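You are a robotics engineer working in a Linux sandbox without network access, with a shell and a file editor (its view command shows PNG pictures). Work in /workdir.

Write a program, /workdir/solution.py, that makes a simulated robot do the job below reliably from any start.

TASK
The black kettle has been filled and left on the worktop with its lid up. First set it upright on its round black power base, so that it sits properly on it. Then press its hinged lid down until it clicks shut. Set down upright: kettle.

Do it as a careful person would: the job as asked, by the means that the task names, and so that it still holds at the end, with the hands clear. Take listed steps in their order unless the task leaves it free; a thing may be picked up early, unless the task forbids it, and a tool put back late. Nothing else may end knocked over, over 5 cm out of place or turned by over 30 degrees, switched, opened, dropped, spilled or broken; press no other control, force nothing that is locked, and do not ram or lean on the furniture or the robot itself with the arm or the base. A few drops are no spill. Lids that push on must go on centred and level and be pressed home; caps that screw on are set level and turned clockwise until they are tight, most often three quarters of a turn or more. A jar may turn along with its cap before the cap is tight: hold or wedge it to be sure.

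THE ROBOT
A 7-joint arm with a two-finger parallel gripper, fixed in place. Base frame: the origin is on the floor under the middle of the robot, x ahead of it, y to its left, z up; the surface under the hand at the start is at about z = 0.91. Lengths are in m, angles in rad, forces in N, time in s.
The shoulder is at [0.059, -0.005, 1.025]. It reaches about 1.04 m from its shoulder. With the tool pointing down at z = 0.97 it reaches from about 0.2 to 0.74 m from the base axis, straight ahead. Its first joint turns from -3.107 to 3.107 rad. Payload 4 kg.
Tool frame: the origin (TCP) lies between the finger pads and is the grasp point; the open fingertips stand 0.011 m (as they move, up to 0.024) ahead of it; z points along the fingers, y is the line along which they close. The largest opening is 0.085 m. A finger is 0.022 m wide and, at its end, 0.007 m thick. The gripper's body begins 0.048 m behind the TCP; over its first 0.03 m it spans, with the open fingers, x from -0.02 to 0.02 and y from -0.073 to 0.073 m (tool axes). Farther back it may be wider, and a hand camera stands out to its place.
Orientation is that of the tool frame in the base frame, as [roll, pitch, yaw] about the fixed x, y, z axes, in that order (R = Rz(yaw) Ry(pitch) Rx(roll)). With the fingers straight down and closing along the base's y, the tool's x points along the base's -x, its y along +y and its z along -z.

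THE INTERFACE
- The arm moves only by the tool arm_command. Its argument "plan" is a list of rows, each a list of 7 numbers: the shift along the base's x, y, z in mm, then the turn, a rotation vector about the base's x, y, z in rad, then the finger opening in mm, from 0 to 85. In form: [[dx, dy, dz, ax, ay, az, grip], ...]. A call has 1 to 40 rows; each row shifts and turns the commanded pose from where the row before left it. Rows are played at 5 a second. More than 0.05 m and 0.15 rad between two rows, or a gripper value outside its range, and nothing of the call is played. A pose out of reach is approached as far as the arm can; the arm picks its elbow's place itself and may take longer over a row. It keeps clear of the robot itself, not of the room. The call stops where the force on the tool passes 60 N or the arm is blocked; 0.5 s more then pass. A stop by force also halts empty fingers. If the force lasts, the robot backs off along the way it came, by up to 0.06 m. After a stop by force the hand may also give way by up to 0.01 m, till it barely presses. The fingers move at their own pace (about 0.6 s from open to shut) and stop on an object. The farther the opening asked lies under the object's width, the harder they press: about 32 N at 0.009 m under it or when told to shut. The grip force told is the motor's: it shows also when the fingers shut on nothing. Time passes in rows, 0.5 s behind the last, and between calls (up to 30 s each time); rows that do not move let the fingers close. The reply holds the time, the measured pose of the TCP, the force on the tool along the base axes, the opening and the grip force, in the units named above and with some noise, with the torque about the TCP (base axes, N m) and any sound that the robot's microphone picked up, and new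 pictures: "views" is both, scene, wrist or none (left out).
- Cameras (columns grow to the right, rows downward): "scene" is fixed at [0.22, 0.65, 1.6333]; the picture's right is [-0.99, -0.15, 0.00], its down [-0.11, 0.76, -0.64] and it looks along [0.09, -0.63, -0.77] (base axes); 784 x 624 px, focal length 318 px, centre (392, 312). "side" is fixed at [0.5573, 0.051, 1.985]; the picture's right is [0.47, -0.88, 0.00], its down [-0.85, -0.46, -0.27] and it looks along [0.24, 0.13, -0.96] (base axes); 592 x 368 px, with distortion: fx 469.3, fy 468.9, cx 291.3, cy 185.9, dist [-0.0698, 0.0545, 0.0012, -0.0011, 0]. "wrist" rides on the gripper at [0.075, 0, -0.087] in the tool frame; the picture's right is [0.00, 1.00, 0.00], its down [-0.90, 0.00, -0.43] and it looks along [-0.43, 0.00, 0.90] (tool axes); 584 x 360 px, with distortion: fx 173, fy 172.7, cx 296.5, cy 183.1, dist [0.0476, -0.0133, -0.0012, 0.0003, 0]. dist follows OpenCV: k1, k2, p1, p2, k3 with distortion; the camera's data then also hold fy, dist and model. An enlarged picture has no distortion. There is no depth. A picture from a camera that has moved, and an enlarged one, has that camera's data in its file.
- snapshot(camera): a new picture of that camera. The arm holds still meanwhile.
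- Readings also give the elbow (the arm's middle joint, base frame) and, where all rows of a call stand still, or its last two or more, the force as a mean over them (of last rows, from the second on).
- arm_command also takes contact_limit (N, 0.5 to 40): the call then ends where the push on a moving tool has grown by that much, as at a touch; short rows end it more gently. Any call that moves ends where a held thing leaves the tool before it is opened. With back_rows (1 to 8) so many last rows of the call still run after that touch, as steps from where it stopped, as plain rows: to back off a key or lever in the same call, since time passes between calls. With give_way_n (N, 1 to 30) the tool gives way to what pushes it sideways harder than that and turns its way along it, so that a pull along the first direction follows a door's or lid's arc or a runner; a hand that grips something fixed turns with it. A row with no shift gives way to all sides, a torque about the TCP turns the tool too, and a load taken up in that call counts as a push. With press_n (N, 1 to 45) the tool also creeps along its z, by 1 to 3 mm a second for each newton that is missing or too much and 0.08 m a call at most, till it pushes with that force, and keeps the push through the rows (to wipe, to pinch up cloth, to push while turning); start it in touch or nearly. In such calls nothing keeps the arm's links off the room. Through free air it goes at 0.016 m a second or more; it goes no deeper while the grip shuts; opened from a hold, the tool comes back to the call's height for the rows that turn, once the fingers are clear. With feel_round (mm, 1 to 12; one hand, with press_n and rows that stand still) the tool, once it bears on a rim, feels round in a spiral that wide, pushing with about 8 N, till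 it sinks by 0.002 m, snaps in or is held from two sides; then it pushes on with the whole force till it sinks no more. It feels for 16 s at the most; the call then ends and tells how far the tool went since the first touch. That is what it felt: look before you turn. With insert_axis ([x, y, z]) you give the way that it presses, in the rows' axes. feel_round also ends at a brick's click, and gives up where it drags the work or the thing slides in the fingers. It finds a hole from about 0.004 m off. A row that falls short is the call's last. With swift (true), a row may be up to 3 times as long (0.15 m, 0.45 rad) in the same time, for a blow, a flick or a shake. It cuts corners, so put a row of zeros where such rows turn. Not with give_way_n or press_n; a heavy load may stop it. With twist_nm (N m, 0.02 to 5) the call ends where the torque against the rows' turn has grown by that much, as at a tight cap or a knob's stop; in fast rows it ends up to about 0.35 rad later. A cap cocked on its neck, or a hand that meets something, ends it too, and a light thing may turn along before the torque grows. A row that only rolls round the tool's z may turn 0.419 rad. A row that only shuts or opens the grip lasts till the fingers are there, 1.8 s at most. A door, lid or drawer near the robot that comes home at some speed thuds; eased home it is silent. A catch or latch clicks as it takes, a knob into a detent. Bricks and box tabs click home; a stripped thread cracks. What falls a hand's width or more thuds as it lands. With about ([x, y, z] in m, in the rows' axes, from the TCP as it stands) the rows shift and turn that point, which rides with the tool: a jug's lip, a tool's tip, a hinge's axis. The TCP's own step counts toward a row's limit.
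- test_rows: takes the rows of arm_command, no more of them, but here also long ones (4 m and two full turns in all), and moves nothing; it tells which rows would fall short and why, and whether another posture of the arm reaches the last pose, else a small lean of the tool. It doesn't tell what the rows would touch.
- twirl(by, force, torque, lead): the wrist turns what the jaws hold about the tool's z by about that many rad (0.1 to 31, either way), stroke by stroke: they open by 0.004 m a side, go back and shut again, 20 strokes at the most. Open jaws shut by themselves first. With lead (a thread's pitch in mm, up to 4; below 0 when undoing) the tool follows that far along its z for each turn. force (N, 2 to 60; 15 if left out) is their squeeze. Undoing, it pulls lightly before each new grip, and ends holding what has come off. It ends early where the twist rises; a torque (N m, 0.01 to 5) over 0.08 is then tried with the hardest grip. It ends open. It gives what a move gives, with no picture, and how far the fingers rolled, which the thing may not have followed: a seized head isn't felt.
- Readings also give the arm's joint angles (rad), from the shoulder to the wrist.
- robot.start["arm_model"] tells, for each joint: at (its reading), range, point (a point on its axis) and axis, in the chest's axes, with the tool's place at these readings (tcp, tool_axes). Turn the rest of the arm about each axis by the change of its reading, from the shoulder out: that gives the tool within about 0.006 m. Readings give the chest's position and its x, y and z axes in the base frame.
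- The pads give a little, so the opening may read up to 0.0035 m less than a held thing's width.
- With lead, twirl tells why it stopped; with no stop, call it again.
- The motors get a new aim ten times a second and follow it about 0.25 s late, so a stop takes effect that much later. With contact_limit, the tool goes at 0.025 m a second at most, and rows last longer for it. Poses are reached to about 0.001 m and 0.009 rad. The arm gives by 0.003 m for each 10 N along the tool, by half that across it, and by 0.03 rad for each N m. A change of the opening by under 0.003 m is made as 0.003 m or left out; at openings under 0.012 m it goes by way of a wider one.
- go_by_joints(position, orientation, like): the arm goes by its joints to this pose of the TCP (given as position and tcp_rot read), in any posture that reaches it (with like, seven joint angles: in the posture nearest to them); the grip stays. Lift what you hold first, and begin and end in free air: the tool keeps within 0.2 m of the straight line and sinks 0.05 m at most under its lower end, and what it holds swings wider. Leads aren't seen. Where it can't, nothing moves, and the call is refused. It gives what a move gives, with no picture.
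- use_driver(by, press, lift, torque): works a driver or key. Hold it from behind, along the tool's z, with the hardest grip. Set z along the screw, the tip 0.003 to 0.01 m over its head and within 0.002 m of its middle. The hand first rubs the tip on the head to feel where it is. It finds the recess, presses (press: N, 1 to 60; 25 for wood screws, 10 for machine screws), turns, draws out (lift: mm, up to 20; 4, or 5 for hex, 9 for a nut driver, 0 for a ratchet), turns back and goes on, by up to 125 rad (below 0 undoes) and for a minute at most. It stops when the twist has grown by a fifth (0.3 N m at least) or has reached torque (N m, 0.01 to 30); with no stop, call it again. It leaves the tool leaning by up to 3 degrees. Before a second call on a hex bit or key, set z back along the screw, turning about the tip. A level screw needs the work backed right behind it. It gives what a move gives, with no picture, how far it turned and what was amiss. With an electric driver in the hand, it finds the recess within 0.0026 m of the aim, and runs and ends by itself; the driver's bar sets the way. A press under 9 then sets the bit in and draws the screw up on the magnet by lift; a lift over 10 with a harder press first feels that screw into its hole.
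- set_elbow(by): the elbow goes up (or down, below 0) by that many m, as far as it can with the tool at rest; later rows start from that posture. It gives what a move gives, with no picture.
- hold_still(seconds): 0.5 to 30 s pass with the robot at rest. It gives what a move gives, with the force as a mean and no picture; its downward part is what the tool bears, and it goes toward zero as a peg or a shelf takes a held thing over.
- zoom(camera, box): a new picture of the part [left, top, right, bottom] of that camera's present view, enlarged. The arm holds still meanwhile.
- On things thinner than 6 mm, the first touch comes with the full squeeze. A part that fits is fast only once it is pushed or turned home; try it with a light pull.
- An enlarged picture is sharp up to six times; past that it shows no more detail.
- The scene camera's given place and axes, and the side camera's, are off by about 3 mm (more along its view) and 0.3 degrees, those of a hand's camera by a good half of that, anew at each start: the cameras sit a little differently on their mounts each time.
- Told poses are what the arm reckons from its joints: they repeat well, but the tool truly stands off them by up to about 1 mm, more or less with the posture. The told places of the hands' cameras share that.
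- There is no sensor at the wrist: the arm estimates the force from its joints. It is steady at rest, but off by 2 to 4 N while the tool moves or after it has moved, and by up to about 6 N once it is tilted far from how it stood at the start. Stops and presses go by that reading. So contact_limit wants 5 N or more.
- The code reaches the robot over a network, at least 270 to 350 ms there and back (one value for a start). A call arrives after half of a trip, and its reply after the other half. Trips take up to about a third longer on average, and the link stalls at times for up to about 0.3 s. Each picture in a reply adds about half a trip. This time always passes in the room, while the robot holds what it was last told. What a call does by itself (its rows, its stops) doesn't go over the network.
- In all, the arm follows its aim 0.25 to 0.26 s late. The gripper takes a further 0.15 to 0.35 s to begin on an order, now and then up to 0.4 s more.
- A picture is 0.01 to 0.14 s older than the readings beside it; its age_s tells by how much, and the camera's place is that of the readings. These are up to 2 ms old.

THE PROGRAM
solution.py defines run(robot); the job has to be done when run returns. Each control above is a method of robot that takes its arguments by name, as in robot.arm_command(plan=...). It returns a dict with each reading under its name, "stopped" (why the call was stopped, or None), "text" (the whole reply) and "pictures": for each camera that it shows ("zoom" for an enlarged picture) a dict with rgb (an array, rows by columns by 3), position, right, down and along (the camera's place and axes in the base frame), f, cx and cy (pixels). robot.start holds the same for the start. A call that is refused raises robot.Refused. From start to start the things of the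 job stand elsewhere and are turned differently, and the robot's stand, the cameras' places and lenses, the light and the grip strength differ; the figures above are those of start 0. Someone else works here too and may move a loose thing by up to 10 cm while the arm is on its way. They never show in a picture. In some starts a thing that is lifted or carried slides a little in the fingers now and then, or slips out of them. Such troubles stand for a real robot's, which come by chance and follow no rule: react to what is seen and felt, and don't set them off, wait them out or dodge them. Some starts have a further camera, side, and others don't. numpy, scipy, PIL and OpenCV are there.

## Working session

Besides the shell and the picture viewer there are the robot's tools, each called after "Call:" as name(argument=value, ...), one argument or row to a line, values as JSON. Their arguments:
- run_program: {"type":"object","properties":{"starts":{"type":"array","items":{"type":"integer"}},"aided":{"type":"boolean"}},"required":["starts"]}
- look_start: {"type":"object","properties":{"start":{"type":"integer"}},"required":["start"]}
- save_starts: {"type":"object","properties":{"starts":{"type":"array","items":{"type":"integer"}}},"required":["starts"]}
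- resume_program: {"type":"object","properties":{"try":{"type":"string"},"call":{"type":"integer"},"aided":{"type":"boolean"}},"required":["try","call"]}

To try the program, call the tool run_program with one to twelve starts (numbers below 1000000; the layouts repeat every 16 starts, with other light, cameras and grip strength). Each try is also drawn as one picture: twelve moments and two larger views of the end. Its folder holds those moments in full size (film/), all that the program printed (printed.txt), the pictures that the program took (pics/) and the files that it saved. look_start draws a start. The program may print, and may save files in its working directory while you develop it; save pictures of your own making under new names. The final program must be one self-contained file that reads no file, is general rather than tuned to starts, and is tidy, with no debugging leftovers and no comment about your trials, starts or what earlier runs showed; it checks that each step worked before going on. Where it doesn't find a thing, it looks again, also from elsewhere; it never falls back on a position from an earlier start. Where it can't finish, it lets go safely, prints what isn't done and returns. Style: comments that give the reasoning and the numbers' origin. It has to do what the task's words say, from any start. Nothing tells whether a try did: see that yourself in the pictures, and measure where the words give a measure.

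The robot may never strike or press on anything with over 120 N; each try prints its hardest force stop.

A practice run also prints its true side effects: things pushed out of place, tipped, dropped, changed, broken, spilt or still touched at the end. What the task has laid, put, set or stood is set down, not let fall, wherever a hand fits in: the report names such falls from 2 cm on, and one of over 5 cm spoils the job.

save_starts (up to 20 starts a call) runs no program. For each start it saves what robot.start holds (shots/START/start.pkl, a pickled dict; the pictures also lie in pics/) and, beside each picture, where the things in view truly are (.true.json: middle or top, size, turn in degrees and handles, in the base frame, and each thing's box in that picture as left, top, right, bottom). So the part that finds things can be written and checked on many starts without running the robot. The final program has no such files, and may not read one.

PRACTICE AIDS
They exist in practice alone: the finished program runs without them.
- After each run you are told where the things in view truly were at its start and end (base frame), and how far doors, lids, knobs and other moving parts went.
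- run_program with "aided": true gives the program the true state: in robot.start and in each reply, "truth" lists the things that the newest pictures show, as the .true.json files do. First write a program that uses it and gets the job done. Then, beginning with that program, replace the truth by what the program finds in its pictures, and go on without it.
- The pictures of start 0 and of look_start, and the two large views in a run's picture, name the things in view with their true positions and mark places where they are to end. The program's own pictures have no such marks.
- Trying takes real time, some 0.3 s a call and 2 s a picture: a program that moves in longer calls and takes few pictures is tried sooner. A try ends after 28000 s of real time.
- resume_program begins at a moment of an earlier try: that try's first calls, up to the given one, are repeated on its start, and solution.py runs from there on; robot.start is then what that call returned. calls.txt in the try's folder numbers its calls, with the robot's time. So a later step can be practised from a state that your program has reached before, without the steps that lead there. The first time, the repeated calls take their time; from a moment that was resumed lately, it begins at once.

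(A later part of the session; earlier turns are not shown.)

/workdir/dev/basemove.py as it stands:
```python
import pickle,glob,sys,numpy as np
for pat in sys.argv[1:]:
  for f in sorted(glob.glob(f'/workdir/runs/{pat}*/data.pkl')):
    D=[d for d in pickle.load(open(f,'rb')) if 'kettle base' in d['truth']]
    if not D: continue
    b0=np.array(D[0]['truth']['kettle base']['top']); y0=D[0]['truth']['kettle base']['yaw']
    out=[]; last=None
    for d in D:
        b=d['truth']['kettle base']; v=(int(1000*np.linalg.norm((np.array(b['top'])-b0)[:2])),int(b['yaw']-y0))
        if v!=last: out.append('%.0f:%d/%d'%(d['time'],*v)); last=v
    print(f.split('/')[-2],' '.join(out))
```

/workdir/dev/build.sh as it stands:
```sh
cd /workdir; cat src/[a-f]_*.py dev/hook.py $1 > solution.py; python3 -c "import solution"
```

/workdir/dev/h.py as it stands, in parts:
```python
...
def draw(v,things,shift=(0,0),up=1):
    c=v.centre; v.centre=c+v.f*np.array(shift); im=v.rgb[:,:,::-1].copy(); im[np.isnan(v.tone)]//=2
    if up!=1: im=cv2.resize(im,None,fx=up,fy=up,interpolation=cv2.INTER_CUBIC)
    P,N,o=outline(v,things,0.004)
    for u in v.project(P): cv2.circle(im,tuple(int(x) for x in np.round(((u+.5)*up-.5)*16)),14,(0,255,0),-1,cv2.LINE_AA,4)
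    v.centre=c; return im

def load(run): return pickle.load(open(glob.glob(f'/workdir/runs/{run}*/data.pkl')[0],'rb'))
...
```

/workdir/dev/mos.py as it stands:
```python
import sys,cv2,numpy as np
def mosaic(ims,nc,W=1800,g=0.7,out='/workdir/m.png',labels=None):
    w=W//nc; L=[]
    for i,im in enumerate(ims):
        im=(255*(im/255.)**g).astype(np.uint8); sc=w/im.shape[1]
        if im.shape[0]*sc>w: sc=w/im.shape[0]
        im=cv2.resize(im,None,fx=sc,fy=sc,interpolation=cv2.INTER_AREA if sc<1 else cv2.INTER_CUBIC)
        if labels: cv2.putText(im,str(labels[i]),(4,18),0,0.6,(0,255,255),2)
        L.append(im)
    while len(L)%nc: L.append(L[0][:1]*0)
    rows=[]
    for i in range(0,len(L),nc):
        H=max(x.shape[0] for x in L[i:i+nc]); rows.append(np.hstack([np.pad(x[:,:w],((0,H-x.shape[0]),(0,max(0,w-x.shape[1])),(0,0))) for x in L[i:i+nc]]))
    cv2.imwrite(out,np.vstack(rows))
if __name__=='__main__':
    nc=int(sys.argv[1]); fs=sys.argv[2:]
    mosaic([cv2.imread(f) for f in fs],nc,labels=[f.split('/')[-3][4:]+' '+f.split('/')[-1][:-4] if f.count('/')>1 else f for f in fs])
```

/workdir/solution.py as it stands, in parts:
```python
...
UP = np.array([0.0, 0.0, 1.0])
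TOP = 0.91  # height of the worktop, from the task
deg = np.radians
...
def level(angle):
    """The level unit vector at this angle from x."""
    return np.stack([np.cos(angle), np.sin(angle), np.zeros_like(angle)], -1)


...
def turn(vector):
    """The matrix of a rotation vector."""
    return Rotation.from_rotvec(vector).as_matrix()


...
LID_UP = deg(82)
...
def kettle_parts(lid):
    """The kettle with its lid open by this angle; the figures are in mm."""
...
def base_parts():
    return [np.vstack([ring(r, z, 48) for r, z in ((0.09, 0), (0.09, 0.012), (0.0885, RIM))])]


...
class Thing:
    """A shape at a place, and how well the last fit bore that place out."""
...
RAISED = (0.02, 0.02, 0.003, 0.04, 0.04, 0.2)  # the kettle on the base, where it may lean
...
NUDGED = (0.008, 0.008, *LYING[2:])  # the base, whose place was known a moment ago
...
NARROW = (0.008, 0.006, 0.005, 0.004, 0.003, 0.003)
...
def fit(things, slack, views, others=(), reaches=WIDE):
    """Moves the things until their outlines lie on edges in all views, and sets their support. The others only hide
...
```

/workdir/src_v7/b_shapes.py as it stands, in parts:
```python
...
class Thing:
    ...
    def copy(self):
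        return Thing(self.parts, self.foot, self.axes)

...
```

```bash
cd /workdir && cp final_v2.py solution.py; python3 dev/basemove.py 054; grep -v swing runs/054_start221/log.txt | sed 's/ q\[.*//; s/  */ /g' | cut -c1-190 | head -40
```

```text
054_start221 13:0/0 112:2/1 116:15/12 123:18/14 127:19/15 130:23/21 151:23/22
054_start224 13:0/0 97:6/8 100:7/8 112:8/-10 114:10/-15 118:13/-20 122:11/-16 126:6/-2 128:5/6 146:4/6 192:10/15 196:11/18 316:13/18 320:10/16 323:6/8 329:7/10 332:8/11 353:9/11 409:9/10
 13.1 survey K [711 88 910] y157 ln[-0. -0.] s0.40 B s0.52 k-b[-182 311 0] | eK[2 0 0] ey0.1 eB[ 6 -2] T k-b[-178 309 0] ln[0. 0.2] by52 lid82 | F[0 0 1] g85.1/0
 18.2 find 0.6 0.66 0.46
 18.2 kettle K [711 87 910] y157 ln[-0. 0.] s0.60 B s0.52 k-b[-182 310 0] | eK[ 2 -1 0] ey0.1 eB[ 6 -2] T k-b[-178 309 0] ln[0. 0.2] by52 lid82 | F[ 0 -2 0] g85.1/0
 23.4 base K [711 87 910] y157 ln[-0. 0.] s0.60 B s0.63 k-b[-178 307 0] | eK[ 2 -1 0] ey0.1 eB[2 1] T k-b[-178 309 0] ln[0. 0.2] by52 lid82 | F[ 0 -2 2] g85.1/0
 23.4 route [-123.0, 169.0, 121.0] [-35.0, 48.0, 121.0] [5.0, 23.0, 121.0] 1.0
 46.4 ready K [708 89 910] y157 ln[-0. 0.] s0.59 B s0.63 k-b[-181 308 0] | eK[-1 0 0] ey-0.1 eB[2 1] T k-b[-178 309 0] ln[0. 0.2] by52 lid82 | F[ 0 -1 2] g47.3/0
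 61.2 hold K [709 87 948] y157 ln[1.6 0.3] s0.68 B s0.64 k-b[-179 309 38] | eK[ 0 3 -1] ey-0.1 eB[ 2 -1] T k-b[-178 306 39] ln[ 1.9 -0. ] by52 lid82 n109 | F[ 0 -2 -14] g44.5/19
 65.5 hold K [731 36 948] y144 ln[ 0.2 -0.1] s0.72 B s0.49 k-b[-158 258 38] | eK[2 1 0] ey-0.2 eB[ 3 -2] T k-b[-158 256 38] ln[-0. -0.4] by52 lid82 n70 | F[ 1 0 -13] g44.8/19
 69.8 hold K [763 -3 929] y138 ln[-0.8 -1.2] s0.38 B s0.54 k-b[-126 219 19] | eK[ 7 1 -3] ey-2.9 eB[ 2 -2] T k-b[-131 217 21] ln[-1.6 -3.8] by52 lid82 n73 | F[ 1 -1 -13] g44.8/21
 72.9 hold K [761 -3 950] y139 ln[-0.3 -0.7] s0.39 B s0.54 k-b[-128 219 40] | eK[ 5 2 -1] ey-2.6 eB[ 2 -2] T k-b[-130 216 41] ln[-0.6 -3. ] by52 lid82 n68 | F[ 0 -1 -14] g44.8/22
 77.6 hold K [764 -50 948] y122 ln[-0.4 -1.3] s0.48 B s0.40 k-b[-123 172 38] | eK[ 4 0 -1] ey-1.3 eB[ 0 -1] T k-b[-127 171 39] ln[-0.4 -2.3] by52 lid82 n29 | F[ 1 -2 -13] g44.8/21
 80.8 hold K [771 -67 935] y122 ln[-0.5 -1.9] s0.58 B s0.28 k-b[-116 155 25] | eK[ 4 0 -2] ey0.0 eB[ 0 -1] T k-b[-120 154 27] ln[-0.1 -1.8] by52 lid82 n32 | F[ -1 -2 -13] g44.8/21
 83.3 hold K [763 -71 937] y120 ln[-0.2 -1.6] s0.59 B s0.41 k-b[-127 151 27] | eK[ 3 0 -2] ey-0.2 eB[ 3 -1] T k-b[-127 150 29] ln[ 0.2 -1.3] by52 lid82 n26 | F[ 0 -3 -13] g45.1/22
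 86.8 hold K [765 -93 938] y112 ln[ 0.4 -1.6] s0.47 B s0.43 k-b[-125 130 28] | eK[ 2 0 -3] ey-2.0 eB[ 3 -1] T k-b[-125 128 31] ln[ 0.8 -2.7] by52 lid82 n30 | F[ -3 0 -13] g45.1/21
 90.5 hold K [ 792 -100 937] y121 ln[-0. -1.6] s0.59 B s0.29 k-b[-98 122 27] | eK[ 3 1 -4] ey-1.0 eB[ 3 -1] T k-b[-98 120 31] ln[ 0.8 -2.2] by52 lid82 n33 | F[ 0 -1 -12] g45.1/21
 93.5 hold K [ 808 -111 938] y122 ln[ 0.1 -0.6] s0.58 B s0.32 k-b[-82 110 28] | eK[ 1 1 -3] ey-0.8 eB[3 0] T k-b[-81 109 31] ln[ 0.9 -0.4] by52 lid82 n34 | F[ 0 -2 -12] g45.1/21
 96.5 hold K [ 819 -127 938] y121 ln[0.2 0.3] s0.59 B s0.36 k-b[-71 94 28] | eK[ 1 0 -1] ey-1.3 eB[3 0] T k-b[-68 94 29] ln[0.7 0.6] by52 lid82 n30 | F[ -1 -1 -11] g45.1/21
 99.6 hold K [ 833 -141 935] y123 ln[-0.5 0.5] s0.59 B s0.33 k-b[-58 83 25] | eK[ 1 1 -3] ey-1.1 eB[ 4 -3] T k-b[-55 80 28] ln[0.6 0.6] by52 lid82 n26 | F[ 0 -1 -12] g45.1/21
102.6 hold K [ 849 -153 937] y125 ln[0.1 1. ] s0.62 B s0.51 k-b[-42 71 27] | eK[ 2 -1 -3] ey-0.9 eB[ 4 -3] T k-b[-39 69 29] ln[0.7 1.2] by52 lid82 n19 | F[ 1 0 -12] g45.1/21
106.4 hold K [ 860 -168 937] y124 ln[-0.1 1.3] s0.61 B s0.28 k-b[-31 56 27] | eK[ 2 -1 -3] ey-0.7 eB[ 4 -3] T k-b[-29 54 29] ln[0.6 1.6] by52 lid82 n14 | F[ 1 -1 -12] g45.1/22
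109.4 hold K [ 873 -178 937] y124 ln[-0.2 0.3] s0.61 B s0.00 k-b[-18 46 27] | eK[ 2 0 -2] ey-0.4 eB[ 4 -3] T k-b[-16 43 29] ln[0.2 0.5] by52 lid82 n0 | F[ -1 0 -13] g45.1/22
112.4 hold K [ 881 -191 937] y121 ln[-0. -0.6] s0.59 B s0.33 k-b[-8 33 27] | eK[ 3 0 -2] ey-0.1 eB[ 1 -1] T k-b[-9 32 28] ln[ 0.5 -0.5] by53 lid82 n15 | F[ -1 0 -12] g45.1/22
116.3 hold K [ 891 -205 938] y118 ln[-0.1 -0.7] s0.56 B s0.54 k-b[-2 30 28] | eK[ 3 1 -3] ey-0.3 eB[1 1] T k-b[-4 29 31] ln[ 0.9 -0.7] by64 lid82 n23 | F[ 0 -1 -14] g45.1/22
119.7 hold K [ 894 -213 936] y112 ln[-0.3 0.2] s0.56 B s0.53 k-b[ 1 25 26] | eK[-1 1 -4] ey-2.1 eB[ 1 -1] T k-b[ 3 23 31] ln[1.2 0.5] by64 lid82 n28 | F[ 0 0 -12] g45.1/22
123.1 hold K [ 900 -225 937] y106 ln[0.4 1.1] s0.55 B s0.57 k-b[ 5 16 27] | eK[ 0 -2 -4] ey-1.9 eB[ 1 -1] T k-b[ 7 16 31] ln[1.3 1.7] by66 lid82 n34 | F[ -1 -1 -12] g45.1/22
126.7 hold K [ 905 -233 934] y100 ln[0.1 1.6] s0.57 B s0.60 k-b[10 8 24] | eK[ 1 -1 -5] ey-1.3 eB[ 2 -1] T k-b[11 8 29] ln[1.3 2.2] by67 lid82 n35 | F[ 0 0 -13] g45.1/22
129.6 hold K [ 897 -240 927] y101 ln[-0.4 0. ] s0.57 B s0.57 k-b[ 2 5 17] | eK[ 0 0 -4] ey-1.7 eB[ 2 -1] T k-b[ 4 4 22] ln[0.9 0.6] by73 lid82 n43 | F[ -1 0 -12] g45.1/22
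 STOP stopped in row 15: the force on the tool changed by as much as was asked; the commanded po
134.2 down K [ 901 -241 925] y101 ln[1. 1.2] s0.57 B s0.57 k-b[ 6 4 15] | eK[ 3 0 -4] ey-0.6 eB[ 2 -1] T k-b[ 4 3 19] ln[2.2 1.3] by73 lid82 | F[ 1 -1 -7] g45.1/22
151.0 find 0.52 0.83 0.37
151.0 kettle K [ 893 -236 930] y102 ln[-0.3 -0. ] s0.52 B s0.57 k-b[-2 9 20] | eK[-3 2 4] ey-0.5 eB[ 1 -2] T k-b[ 2 5 16] ln[-0.1 0.2] by74 lid82 | F[-1 -2 2] g46.8/0
160.6 base K [ 897 -238 926] y102 ln[-0.5 -0. ] s0.56 B s0.60 k-b[ 0 8 16] | eK[1 0 0] ey-0.2 eB[ 3 -3] T k-b[ 2 5 16] ln[-0.1 0.2] by74 lid82 | F[-2 -1 1] g46.8/0
182.0 ready K [ 896 -237 927] y103 ln[-0.2 -0. ] s0.59 B s0.60 k-b[ 0 8 17] | eK[0 0 1] ey0.5 eB[ 3 -3] T k-b[ 2 5 16] ln[-0.1 0.2] by74 lid82 | F[-1 -2 2] g0.0/29
190.5 pushed K [ 896 -237 927] y103 ln[-0.2 -0. ] s0.59 B s0.60 k-b[ 0 8 17] | eK[0 0 1] ey0.5 eB[ 3 -3] T k-b[ 2 5 16] ln[-0.1 0.2] by74 lid3 | F[ 0 -1 2] g0.0/29
 STOP stopped in row 12: the force on the tool changed by as much as was asked; the commanded po
199.1 press 10.0 -0.35 [0.9, -3.1, 9.7] 0.0
 heard: click 202.0
202.0 press 15.0 -3.25 [2.9, -3.6, 14.9] 1.0
217.6 find 0.34 0.04 0.49
217.6 kettle K [ 895 -238 926] y101 ln[-0.1 -0.4] s0.49 B s0.60 k-b[-1 8 16] | eK[-1 0 0] ey-0.8 eB[ 3 -3] T k-b[ 2 5 16] ln[-0.1 0.2] by74 lid-0 | F[-1 -1 1] g0.0/29
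```

```bash
cd /workdir/dev && python3 - <<'E'
from h import *
ims=[];labs=[]
for run in ('054_start224','054_start221','045_start14','045_start34'):
    D=load(run); I=[k for k,x in enumerate(D) if x.get('tag')=='base']
    i=I[0]
    for k in (i-1,i):
        ims.append(D[k]['pic']['rgb'][:,:,::-1].copy()); labs.append(run+D[k]['cam'])
    print(run,D[i]['truth'].get('kettle cord'),D[i]['truth'].get('kettle base'))
mosaic(ims,4,labels=labs,g=0.55)
E
```

```text
054_start224 None {'name': 'kettle base', 'top': [0.841, -0.134, 0.927], 'size': [0.02, 0.02], 'yaw': 0.0}
054_start221 {'name': 'kettle cord', 'centre': [0.868, -0.204, 1.018], 'corners': [[0.973, -0.246, 1.163], [0.973, -0.246, 1.17], [0.787, -0.148, 0.936], [0.782, -0.177, 0.973]], 'top_z': 1.17} {'name': 'kettle base', 'top': [0.887, -0.221, 0.927], 'size': [0.02, 0.02], 'yaw': 52.0}
045_start14 {'name': 'kettle cord', 'centre': [0.827, -0.192, 1.03], 'corners': [[0.938, -0.282, 1.163], [0.938, -0.281, 1.17], [0.734, -0.103, 0.923], [0.731, -0.104, 0.937]], 'top_z': 1.17} {'name': 'kettle base', 'top': [0.823, -0.149, 0.927], 'size': [0.02, 0.02], 'yaw': 58.0}
045_start34 {'name': 'kettle cord', 'centre': [0.819, -0.138, 1.03], 'corners': [[0.938, -0.211, 1.163], [0.938, -0.211, 1.17], [0.716, -0.065, 0.936], [0.716, -0.065, 0.929]], 'top_z': 1.17} {'name': 'kettle base', 'top': [0.805, -0.117, 0.927], 'size': [0.02, 0.02], 'yaw': 55.0}
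```

View /workdir/m.png

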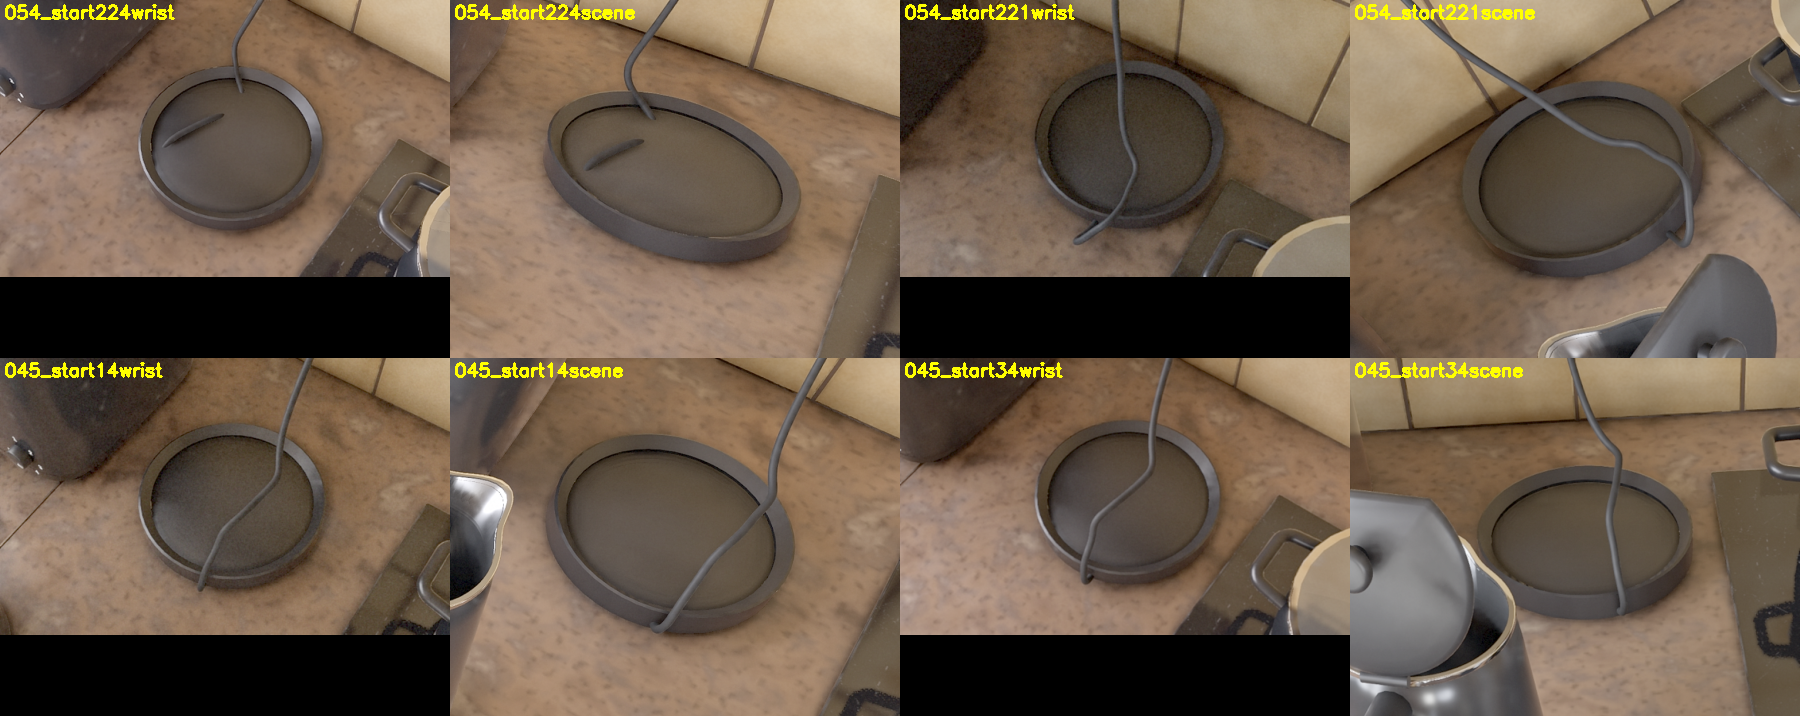

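```bash
cd /workdir && grep -l "clear_cord" runs/*/solution.py; for d in $(grep -l "clear_cord" runs/*/solution.py | xargs -n1 dirname); do echo $d; grep -h "sweep\|cord\|STOP" $d/log.txt $d/printed.txt 2>/dev/null | cut -c1-120 | head -8; done
```

```text
runs/042_start0/solution.py
runs/042_start13/solution.py
runs/042_start2/solution.py
runs/042_start0
 37.2 sweep     1.0 [-2.4, -2.2, -0.4]
 41.2 sweep     1.0 [-1.1, -3.5, -1.8]
 44.5 sweep     1.0 [-3.2, -1.9, -1.3]
 47.5 sweep     1.0 [-1.7, -2.9, -2.2]
 60.7 cord      1.0
runs/042_start13
 36.6 sweep     -1.0 [-2.7, 6.3, 0.0]
 40.8 sweep     -1.0 [-1.2, 6.4, 0.8]
 44.0 sweep     -1.0 [0.0, 7.6, 1.3]
 47.0 sweep     -1.0 [3.6, 8.3, 6.3]
 58.9 cord      0.0
runs/042_start2
 37.5 sweep     1.0 [-0.1, -2.0, 2.4]
 41.8 sweep     1.0 [-1.0, 0.3, -0.1]
 44.9 sweep     1.0 [-1.9, -0.5, 2.3]
 48.0 sweep     1.0 [5.1, -6.8, 14.9]
 63.2 cord      0.0
```

```bash
cd /workdir/dev && python3 basemove.py 042; python3 - <<'E'
from h import *
ims=[];labs=[]
for run in ('042_start0','042_start13','042_start2'):
    D=load(run); I=[k for k,x in enumerate(D) if x.get('tag')=='base']; S=[k for k,x in enumerate(D) if x.get('tag')=='sweep']
    for k in (I[0]-1,S[1]-1,S[3]-1,I[1]-1,I[1]):
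        ims.append(D[k]['pic']['rgb'][:,:,::-1].copy()); labs.append(run[4:]+D[k]['cam']+' %.0f'%D[k]['time'])
mosaic(ims,5,labels=labs,g=0.55,W=2000)
E
```

```text
(no output)
```

View /workdir/m.png

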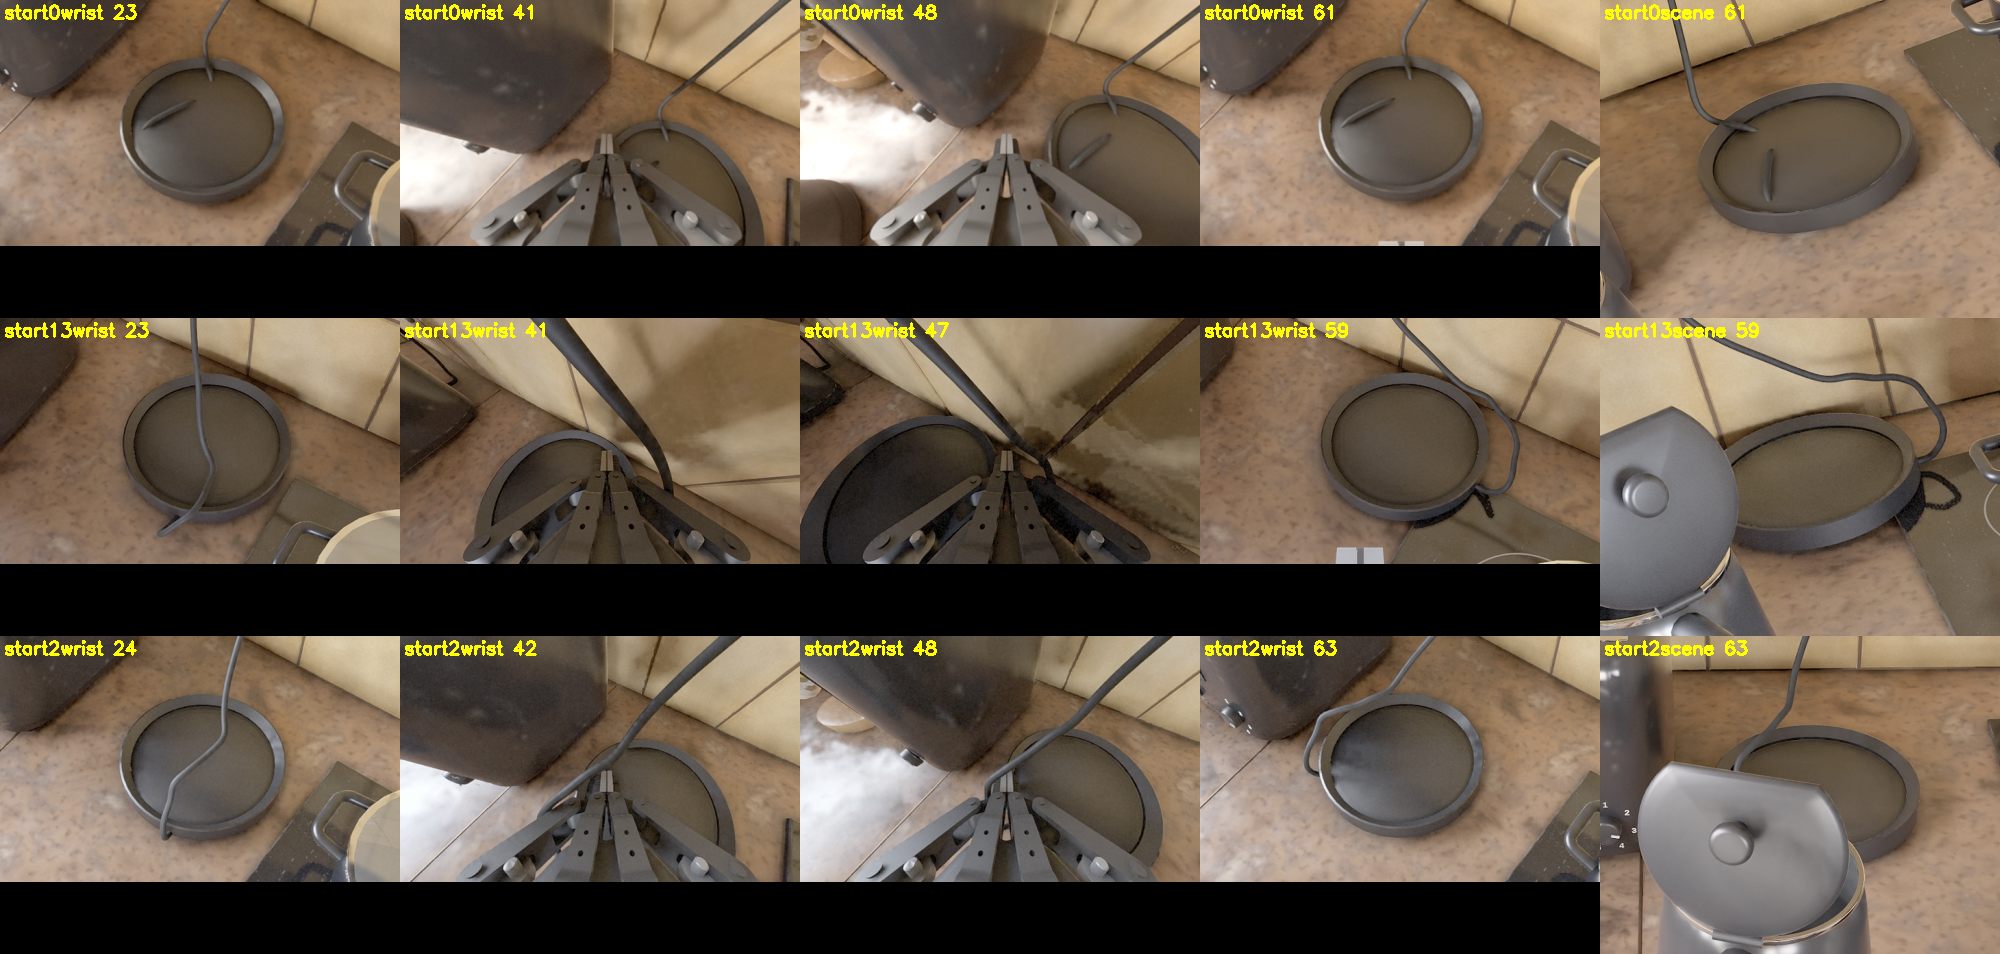

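```bash
cd /workdir/dev && cat ../runs/053_start221/pics/068_zoom.json | head -c 700; echo; cat > rp.py <<'E'
from h import *
def pic(run,n):
    f=glob.glob(f'/workdir/runs/{run}/pics/{n:03d}_*.png')[0]; j=json.load(open(f[:-4]+'.json')); j['rgb']=cv2.imread(f)[:,:,::-1].copy(); return j
E
python3 - <<'E'
import sys; sys.path.insert(0,'/workdir/dev')
from rp import *
print({k:v for k,v in pic('053_start221',68).items() if k!='rgb'})
D=load('054_start221')
for d in D:
    if 100<d['time']<131: print(d['time'],d['p'],d['elbow'],d.get('skew'))
E
```

```text
{"position": [0.4, 0.5, 1.7933], "right": [-0.9999, -0.0162, 0.0], "down": [-0.0146, 0.9007, -0.4342], "along": [0.007, -0.4341, -0.9008], "f": 1406.4, "cx": 1113.9, "cy": 792.5, "age_s": 0.1}
{'position': [0.4, 0.5, 1.7933], 'right': [-0.9999, -0.0162, 0.0], 'down': [-0.0146, 0.9007, -0.4342], 'along': [0.007, -0.4341, -0.9008], 'f': 1406.4, 'cx': 1113.9, 'cy': 792.5, 'age_s': 0.1}
102.6 [ 0.78  -0.048  1.055] [0.2489, -0.3101, 1.2379] [-0.002 -0.002]
106.4 [ 0.79  -0.064  1.056] [0.2509, -0.301, 1.2481] [-0.002 -0.002]
109.4 [ 0.807 -0.072  1.056] [0.2619, -0.29, 1.254] [-0.002 -0.002]
112.4 [ 0.822 -0.081  1.055] [0.2711, -0.2821, 1.255] [-0.002 -0.002]
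116.3 [ 0.836 -0.092  1.057] [0.28, -0.286, 1.241] [-0.002 -0.002]
119.7 [ 0.849 -0.096  1.056] [0.2861, -0.267, 1.259] [-0.002 -0.002]
123.1 [ 0.866 -0.103  1.055] [0.2989, -0.2289, 1.2852] [-0.002 -0.002]
126.7 [ 0.882 -0.11   1.053] [0.3191, -0.161, 1.3139] [-0.002 -0.002]
129.6 [ 0.876 -0.117  1.047] [0.3169, -0.1559, 1.32] [-0.002 -0.002]
```

```bash
cd /workdir && cat > dev/x_peek.py <<'E'

def _run(robot):
    import copy
    st = dict(_pk.load(open('/workdir/shots/13/start.pkl', 'rb')))
    out = [{k: v for k, v in robot.start.items()}]
    out.append(robot.snapshot(camera='wrist')); out.append(robot.snapshot(camera='scene'))
    try: out.append(robot.snapshot(camera='side'))
    except Exception as e: print(e)
    _pk.dump(out, open('peek.pkl', 'wb'))
    for r in out:
        for t in r.get('truth') or []:
            if t['name'] in ('kettle', 'kettle base'): print(t)
E
sed -i '/shots\/13/d;/import copy/d' dev/x_peek.py; sh dev/build.sh dev/x_peek.py
```

```text
(no output)
```

Call:
resume_program(
  try="053_start221",
  call=54,
  aided=true,
)

```text
start 221: the program ran to its end; ended at 119 s after 3 calls; force stops 0; side effects: kettle is still touched; picture: runs/055_start221/film.png
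truly, at the start (base frame, m): kettle middle [0.68, 0.1, 1.008], turned 157.0 degrees; kettle base top [0.887, -0.221, 0.927], turned 52.0 degrees; kettle lid middle [0.659, 0.108, 1.166], turned to 81.9 degrees (shut 0.0, open 82.0); hob power key middle [0.367, -0.063, 0.916], slid to -0.0 (shut 0.0, open 0.002); hob minus key middle [0.339, -0.091, 0.916], slid to -0.0 (shut 0.0, open 0.002); pan lid middle [0.438, -0.269, 1.021], turned -135.0 degrees; hob plus key middle [0.31, -0.12, 0.916], slid to -0.0 (shut 0.0, open 0.002); kettle switch middle [0.695, 0.198, 0.932], turned to -0.0 degrees (shut 0.0, open 14.0); saucepan middle [0.422, -0.322, 0.967], turned -107.0 degrees; pan lid middle [0.643, -0.325, 1.031], turned -135.0 degrees; stew pan middle [0.643, -0.325, 0.964], turned -135.0 degrees; kettle cord middle [0.868, -0.204, 1.018]
truly, at the end (base frame, m): kettle middle [0.877, -0.173, 1.038], turned 114.0 degrees; kettle lid middle [0.868, -0.151, 1.196], turned to 81.8 degrees (shut 0.0, open 82.0); kettle switch middle [0.955, -0.114, 0.96], turned to 0.0 degrees (shut 0.0, open 14.0); kettle cord middle [0.869, -0.246, 1.016]; kettle base middle [0.891, -0.233, 0.921], turned 62.0 degrees; toaster lever middle [1.016, 0.038, 1.037], slid to -0.0 (shut 0.0, open 0.076); toaster browning dial middle [0.927, 0.084, 0.948], turned to 100.0 degrees (shut 0.0, open 250.0); toaster middle [1.037, 0.016, 1.005], turned -135.0 degrees; kettle plug middle [0.981, -0.254, 1.2], turned -135.0 degrees; kettle socket switch middle [1.023, -0.222, 1.2], turned to 16.0 degrees (shut 0.0, open 16.0); cooker isolator switch middle [1.047, -0.198, 1.195], turned to 16.0 degrees (shut 0.0, open 16.0); pan lid middle [0.643, -0.325, 1.031], turned -135.0 degrees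; stew pan middle [0.643, -0.325, 0.964], turned -135.0 degrees; coffee cup middle [1.047, 0.221, 1.018], turned 82.0 degrees; coffee cup middle [1.048, 0.218, 1.159], turned 89.0 degrees; toaster cord middle [1.201, -0.023, 0.938]
truly, parts that move: kettle lid turns from 0 (shut) to 82 (open) degrees: 81.9 at the start, 81.8 to 82 on the way, 81.8 at the end; hob power key slides from 0 (shut) to 2 (open) mm: -0 at the start, -0 to -0 on the way, -0 at the end; hob minus key slides from 0 (shut) to 2 (open) mm: -0 at the start, -0 to -0 on the way, -0 at the end; hob plus key slides from 0 (shut) to 2 (open) mm: -0 at the start, -0 to -0 on the way, -0 at the end; kettle switch turns from 0 (shut) to 14 (open) degrees: -0 at the start, -0 to -0 on the way, 0 at the end; kettle socket switch turns from 0 (shut) to 16 (open) degrees: 16 at the start, 16 to 16 on the way, 16 at the end; toaster browning dial turns from 0 (shut) to 250 (open) degrees: 100 at the start, 100 to 100 on the way, 100 at the end; toaster lever slides from 0 (shut) to 76 (open) mm: -0 at the start, -0 to -0 on the way, -0 at the end
{'name': 'kettle', 'centre': [0.877, -0.173, 1.038], 'size': [0.219, 0.156, 0.196], 'yaw': 114.0, 'tilt': 1, 'foot_top_z': [0.938, 1.138], 'handles': [[0.839, -0.087, 1.052]]}
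{'name': 'kettle base', 'top': [0.891, -0.233, 0.927], 'size': [0.02, 0.02], 'yaw': 62.0}
{'name': 'kettle base', 'centre': [0.891, -0.233, 0.921], 'size': [0.179, 0.179, 0.023], 'yaw': 62.0, 'tilt': 0, 'foot_top_z': [0.91, 0.933]}
{'name': 'kettle', 'centre': [0.877, -0.173, 1.038], 'size': [0.219, 0.156, 0.196], 'yaw': 114.0, 'tilt': 1, 'foot_top_z': [0.938, 1.138], 'handles': [[0.839, -0.087, 1.052]]}
{'name': 'kettle base', 'top': [0.891, -0.233, 0.927], 'size': [0.02, 0.02], 'yaw': 62.0}
{'name': 'kettle base', 'centre': [0.891, -0.233, 0.921], 'size': [0.179, 0.179, 0.023], 'yaw': 62.0, 'tilt': 0, 'foot_top_z': [0.91, 0.933]}
{'name': 'kettle', 'centre': [0.877, -0.173, 1.038], 'size': [0.219, 0.156, 0.196], 'yaw': 114.0, 'tilt': 1, 'foot_top_z': [0.938, 1.138], 'handles': [[0.839, -0.087, 1.052]]}
{'name': 'kettle base', 'centre': [0.891, -0.233, 0.921], 'size': [0.179, 0.179, 0.023], 'yaw': 62.0, 'tilt': 0, 'foot_top_z': [0.91, 0.933]}
{'name': 'kettle', 'centre': [0.877, -0.173, 1.038], 'size': [0.219, 0.156, 0.196], 'yaw': 114.0, 'tilt': 1, 'foot_top_z': [0.938, 1.138], 'handles': [[0.839, -0.087, 1.052]]}
{'name': 'kettle base', 'centre': [0.891, -0.233, 0.921], 'size': [0.179, 0.179, 0.023], 'yaw': 62.0, 'tilt': 0, 'foot_top_z': [0.91, 0.933]}
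```

```bash
cd /workdir && cp final_v2.py solution.py && cd dev && python3 - <<'E'
from rp import *
P=pickle.load(open('/workdir/runs/055_start221/peek.pkl','rb'))
s=P[0]; p=np.array(s['position']); R=Rotation.from_euler('xyz',s['tcp_rot']).as_matrix()
d=dict(cam='scene',pic=pic('053_start221',68),p=p,R=R,gap=s['finger_gap'],elbow=s['elbow'])
v=vw(d); v.centre=v.centre+v.f*np.array([-0.002,-0.002])
k=Thing(kettle_parts(LID_UP),np.array([0.877,-0.173,1.038])-0.0315*level(deg(114))-0.098*UP,turn(deg(114)*UP))
fit([k],[RAISED],[v],reaches=NARROW); print(k.foot,k.support)
for off in [(0.002,0.0),(0.002,-0.003),(0.004,-0.003),(0,0.003),(0.004,-0.012),(0.004,-0.02),(0.004,-0.03),(0.015,-0.012),(-0.01,-0.012)]:
    b=Thing(base_parts(),[0.887+off[0],-0.221+off[1],TOP],np.eye(3)); fit([b],[NUDGED],[v],[k]); print(off,(b.foot-[0.891,-0.233,TOP])*1000,'%.2f'%b.support,b.seen)
b=Thing(base_parts(),[0.891,-0.233,TOP],np.eye(3))
ims=[draw(v,[k,b])]+[x['pictures'][c]['rgb'][:,:,::-1].copy() for x,c in zip(P[1:],('wrist','scene','side'))]
mosaic(ims,2,g=0.6)
E
```

```text
[ 0.891 -0.203  0.94 ] 0.6778778569582733
(0.002, 0.0) [-5.673 10.971 -0.   ] 0.13 39
(0.002, -0.003) [-6.387  5.959  0.   ] 0.16 31
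(0.004, -0.003) [-5.299  5.889 -0.   ] 0.15 31
(0, 0.003) [-6.779 13.413 -0.   ] 0.13 42
(0.004, -0.012) [-4.904  0.527 -0.   ] 0.16 29
(0.004, -0.02) [-5.333 -6.038 -0.001] 0.19 21
(0.004, -0.03) [  0. -18.   0.] 0.00 0
(0.015, -0.012) [ 8.89  -1.181 -0.   ] 0.28 12
(-0.01, -0.012) [-13.052  -0.809   0.   ] 0.20 24
```

View /workdir/m.png

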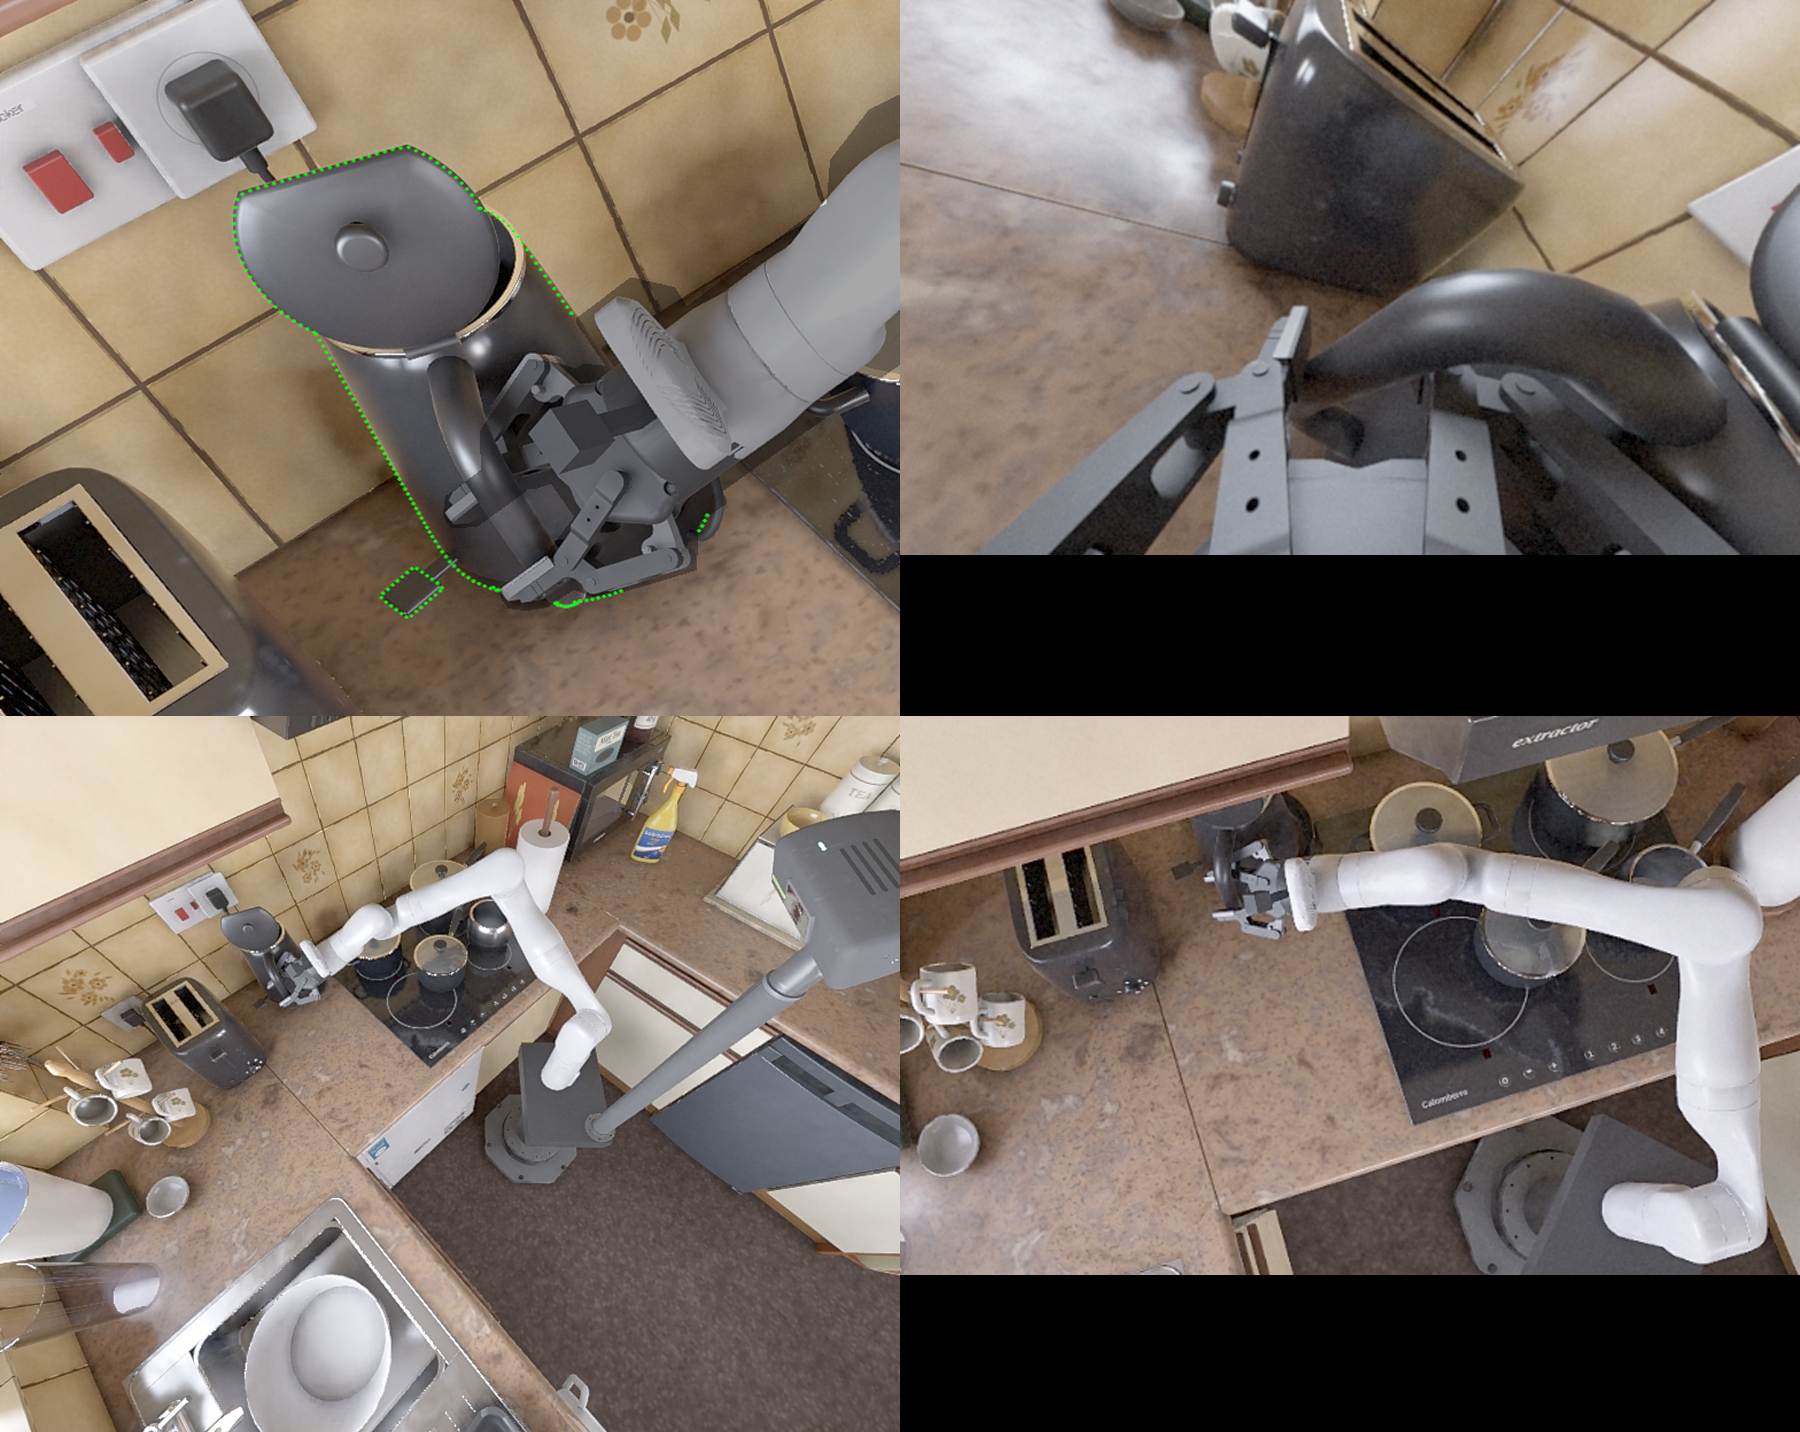

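```bash
cd /workdir && P=runs/053_start221/pics; python3 dev/mos.py 5 $P/102_zoom.png $P/104_zoom.png $P/107_zoom.png $P/109_zoom.png $P/111_zoom.png $P/114_zoom.png $P/156_zoom.png $P/158_zoom.png $P/160_zoom.png $P/163_zoom.png $P/165_zoom.png $P/167_zoom.png $P/169_zoom.png $P/171_zoom.png $P/187_zoom.png
```

```text
(no output)
```

View /workdir/m.png

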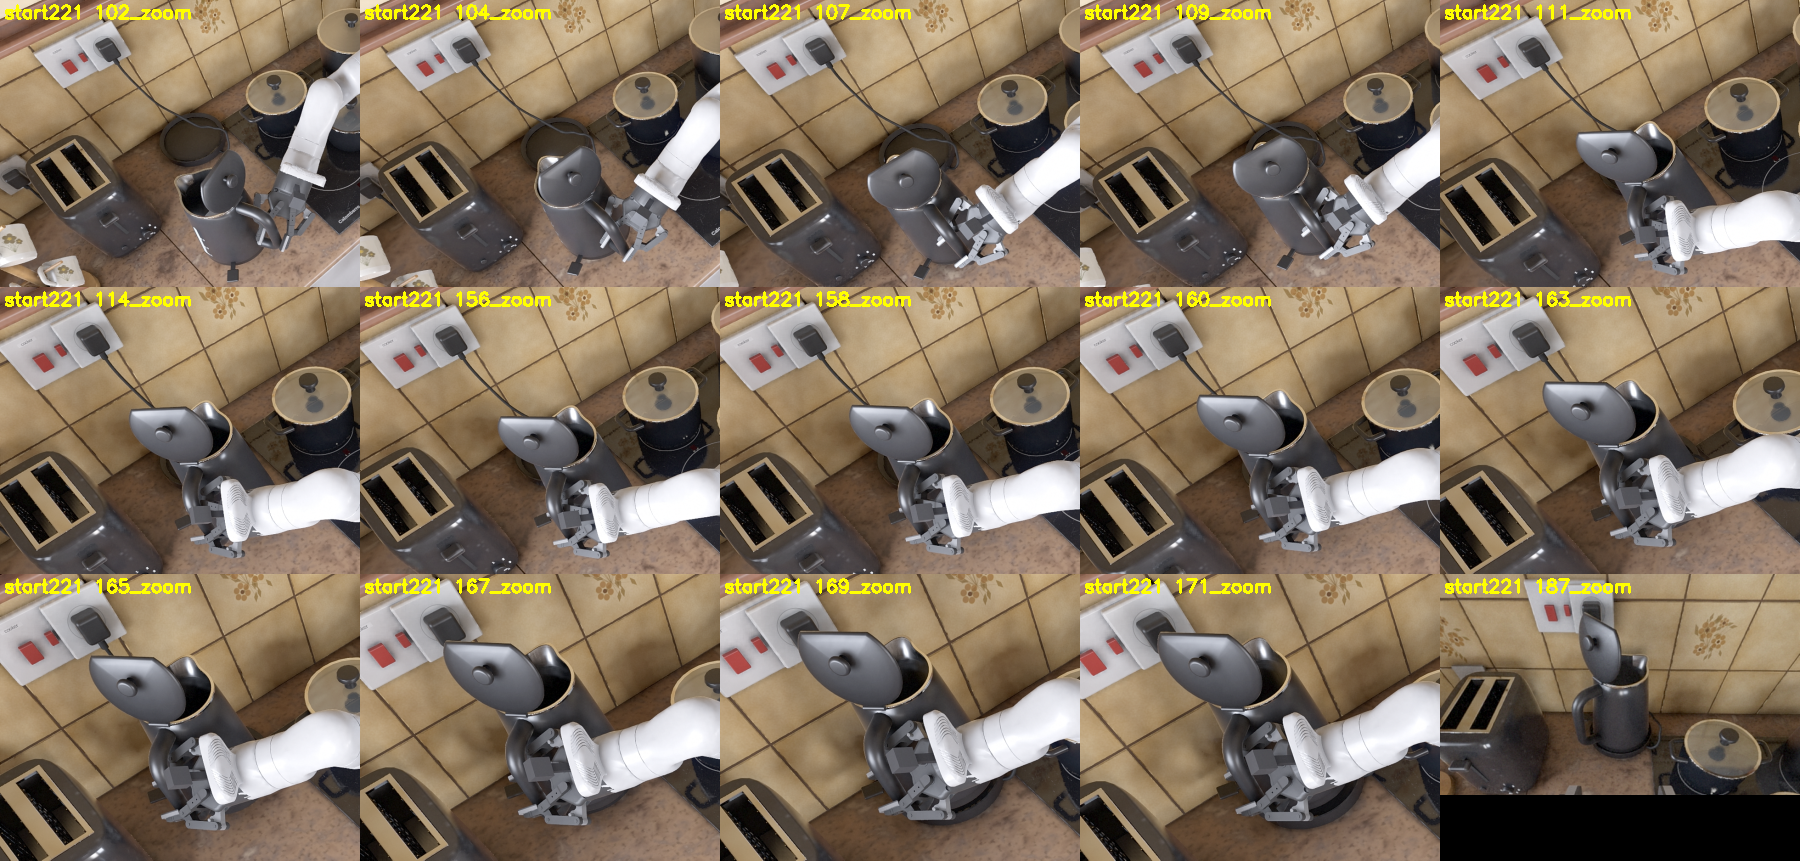

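```bash
cd /workdir/dev && cat > ms.py <<'E'
import glob,re,numpy as np
rows=[]
for f in sorted(glob.glob('/workdir/runs/0[345]*/log.txt')):
    for l in open(f):
        w=l.split()
        if len(w)>2 and w[1]=='hold' and re.search(r' n(\d+) \|',l):
            n=int(re.search(r' n(\d+) \|',l)[1]); s=float(re.search(r'B s([\d.]+)',l)[1]); kb=np.array(re.search(r'k-b\[([^]]*)\]',l)[1].split(),float)
            e=re.search(r'eB\[([^]]*)\]',l); e=np.hypot(*np.array(e[1].split(),float)) if e else -1
            rows.append((f.split('/')[-2],float(w[0]),n,s,int(np.hypot(*kb[:2])),int(e)))
print(len(rows),len({r[0] for r in rows}))
for r in rows:
    if r[2]>20 and r[3]<0.26 or r[5]>9: print(r)
E
python3 ms.py | tr '\n' ' '
```

```text
817 53 ('036_start40', 62.7, 26, 0.17, 219, 9) ('037_start40', 77.0, 104, 0.04, 302, 41) ('037_start40', 148.4, 26, 0.58, 215, 10) ('037_start40', 163.8, 13, 0.39, 58, 11) ('037_start43', 77.7, 20, 0.04, 292, 39) ('037_start43', 82.4, 63, 0.17, 261, 39) ('037_start52', 86.6, 86, 0.05, 399, 70) ('043_start13', 253.1, 7, 0.34, 135, 13) ('043_start13', 256.5, 11, 0.07, 97, 13) ('043_start13', 259.9, 31, 0.31, 61, 12) ('044_start14', 74.3, 58, 0.4, 154, 18) ('044_start14', 78.7, 47, 0.06, 86, 41) ('044_start14', 177.9, 32, 0.42, 105, 16) ('044_start14', 181.8, 32, 0.31, 81, 19) ('044_start14', 185.3, 5, 0.27, 47, 26) ('044_start14', 188.8, 35, 0.07, 21, 26) ('051_start40', 95.0, 104, 0.05, 303, 42) ('051_start40', 271.2, 32, 0.26, 149, 15) ('051_start40', 274.4, 33, 0.16, 131, 35) ('051_start43', 102.3, 21, 0.0, 291, 39) ('051_start43', 107.0, 60, 0.21, 258, 39) ('051_start43', 111.7, 35, 0.18, 236, 39) ('054_start224', 88.2, 9, 0.36, 138, 10) ('054_start224', 91.0, 6, 0.25, 119, 10) ('054_start224', 93.8, 10, 0.2, 100, 10) ('054_start224', 111.5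, 58, 0.62, 11, 13) ('054_start224', 114.5, 59, 0.67, 5, 15) ('054_start224', 118.5, 59, 0.69, 3, 14) ('054_start224', 122.5, 61, 0.65, 6, 14) ('054_start224', 125.6, 64, 0.59, 15, 14) ('054_start224', 128.2, 63, 0.63, 14, 15) 
```

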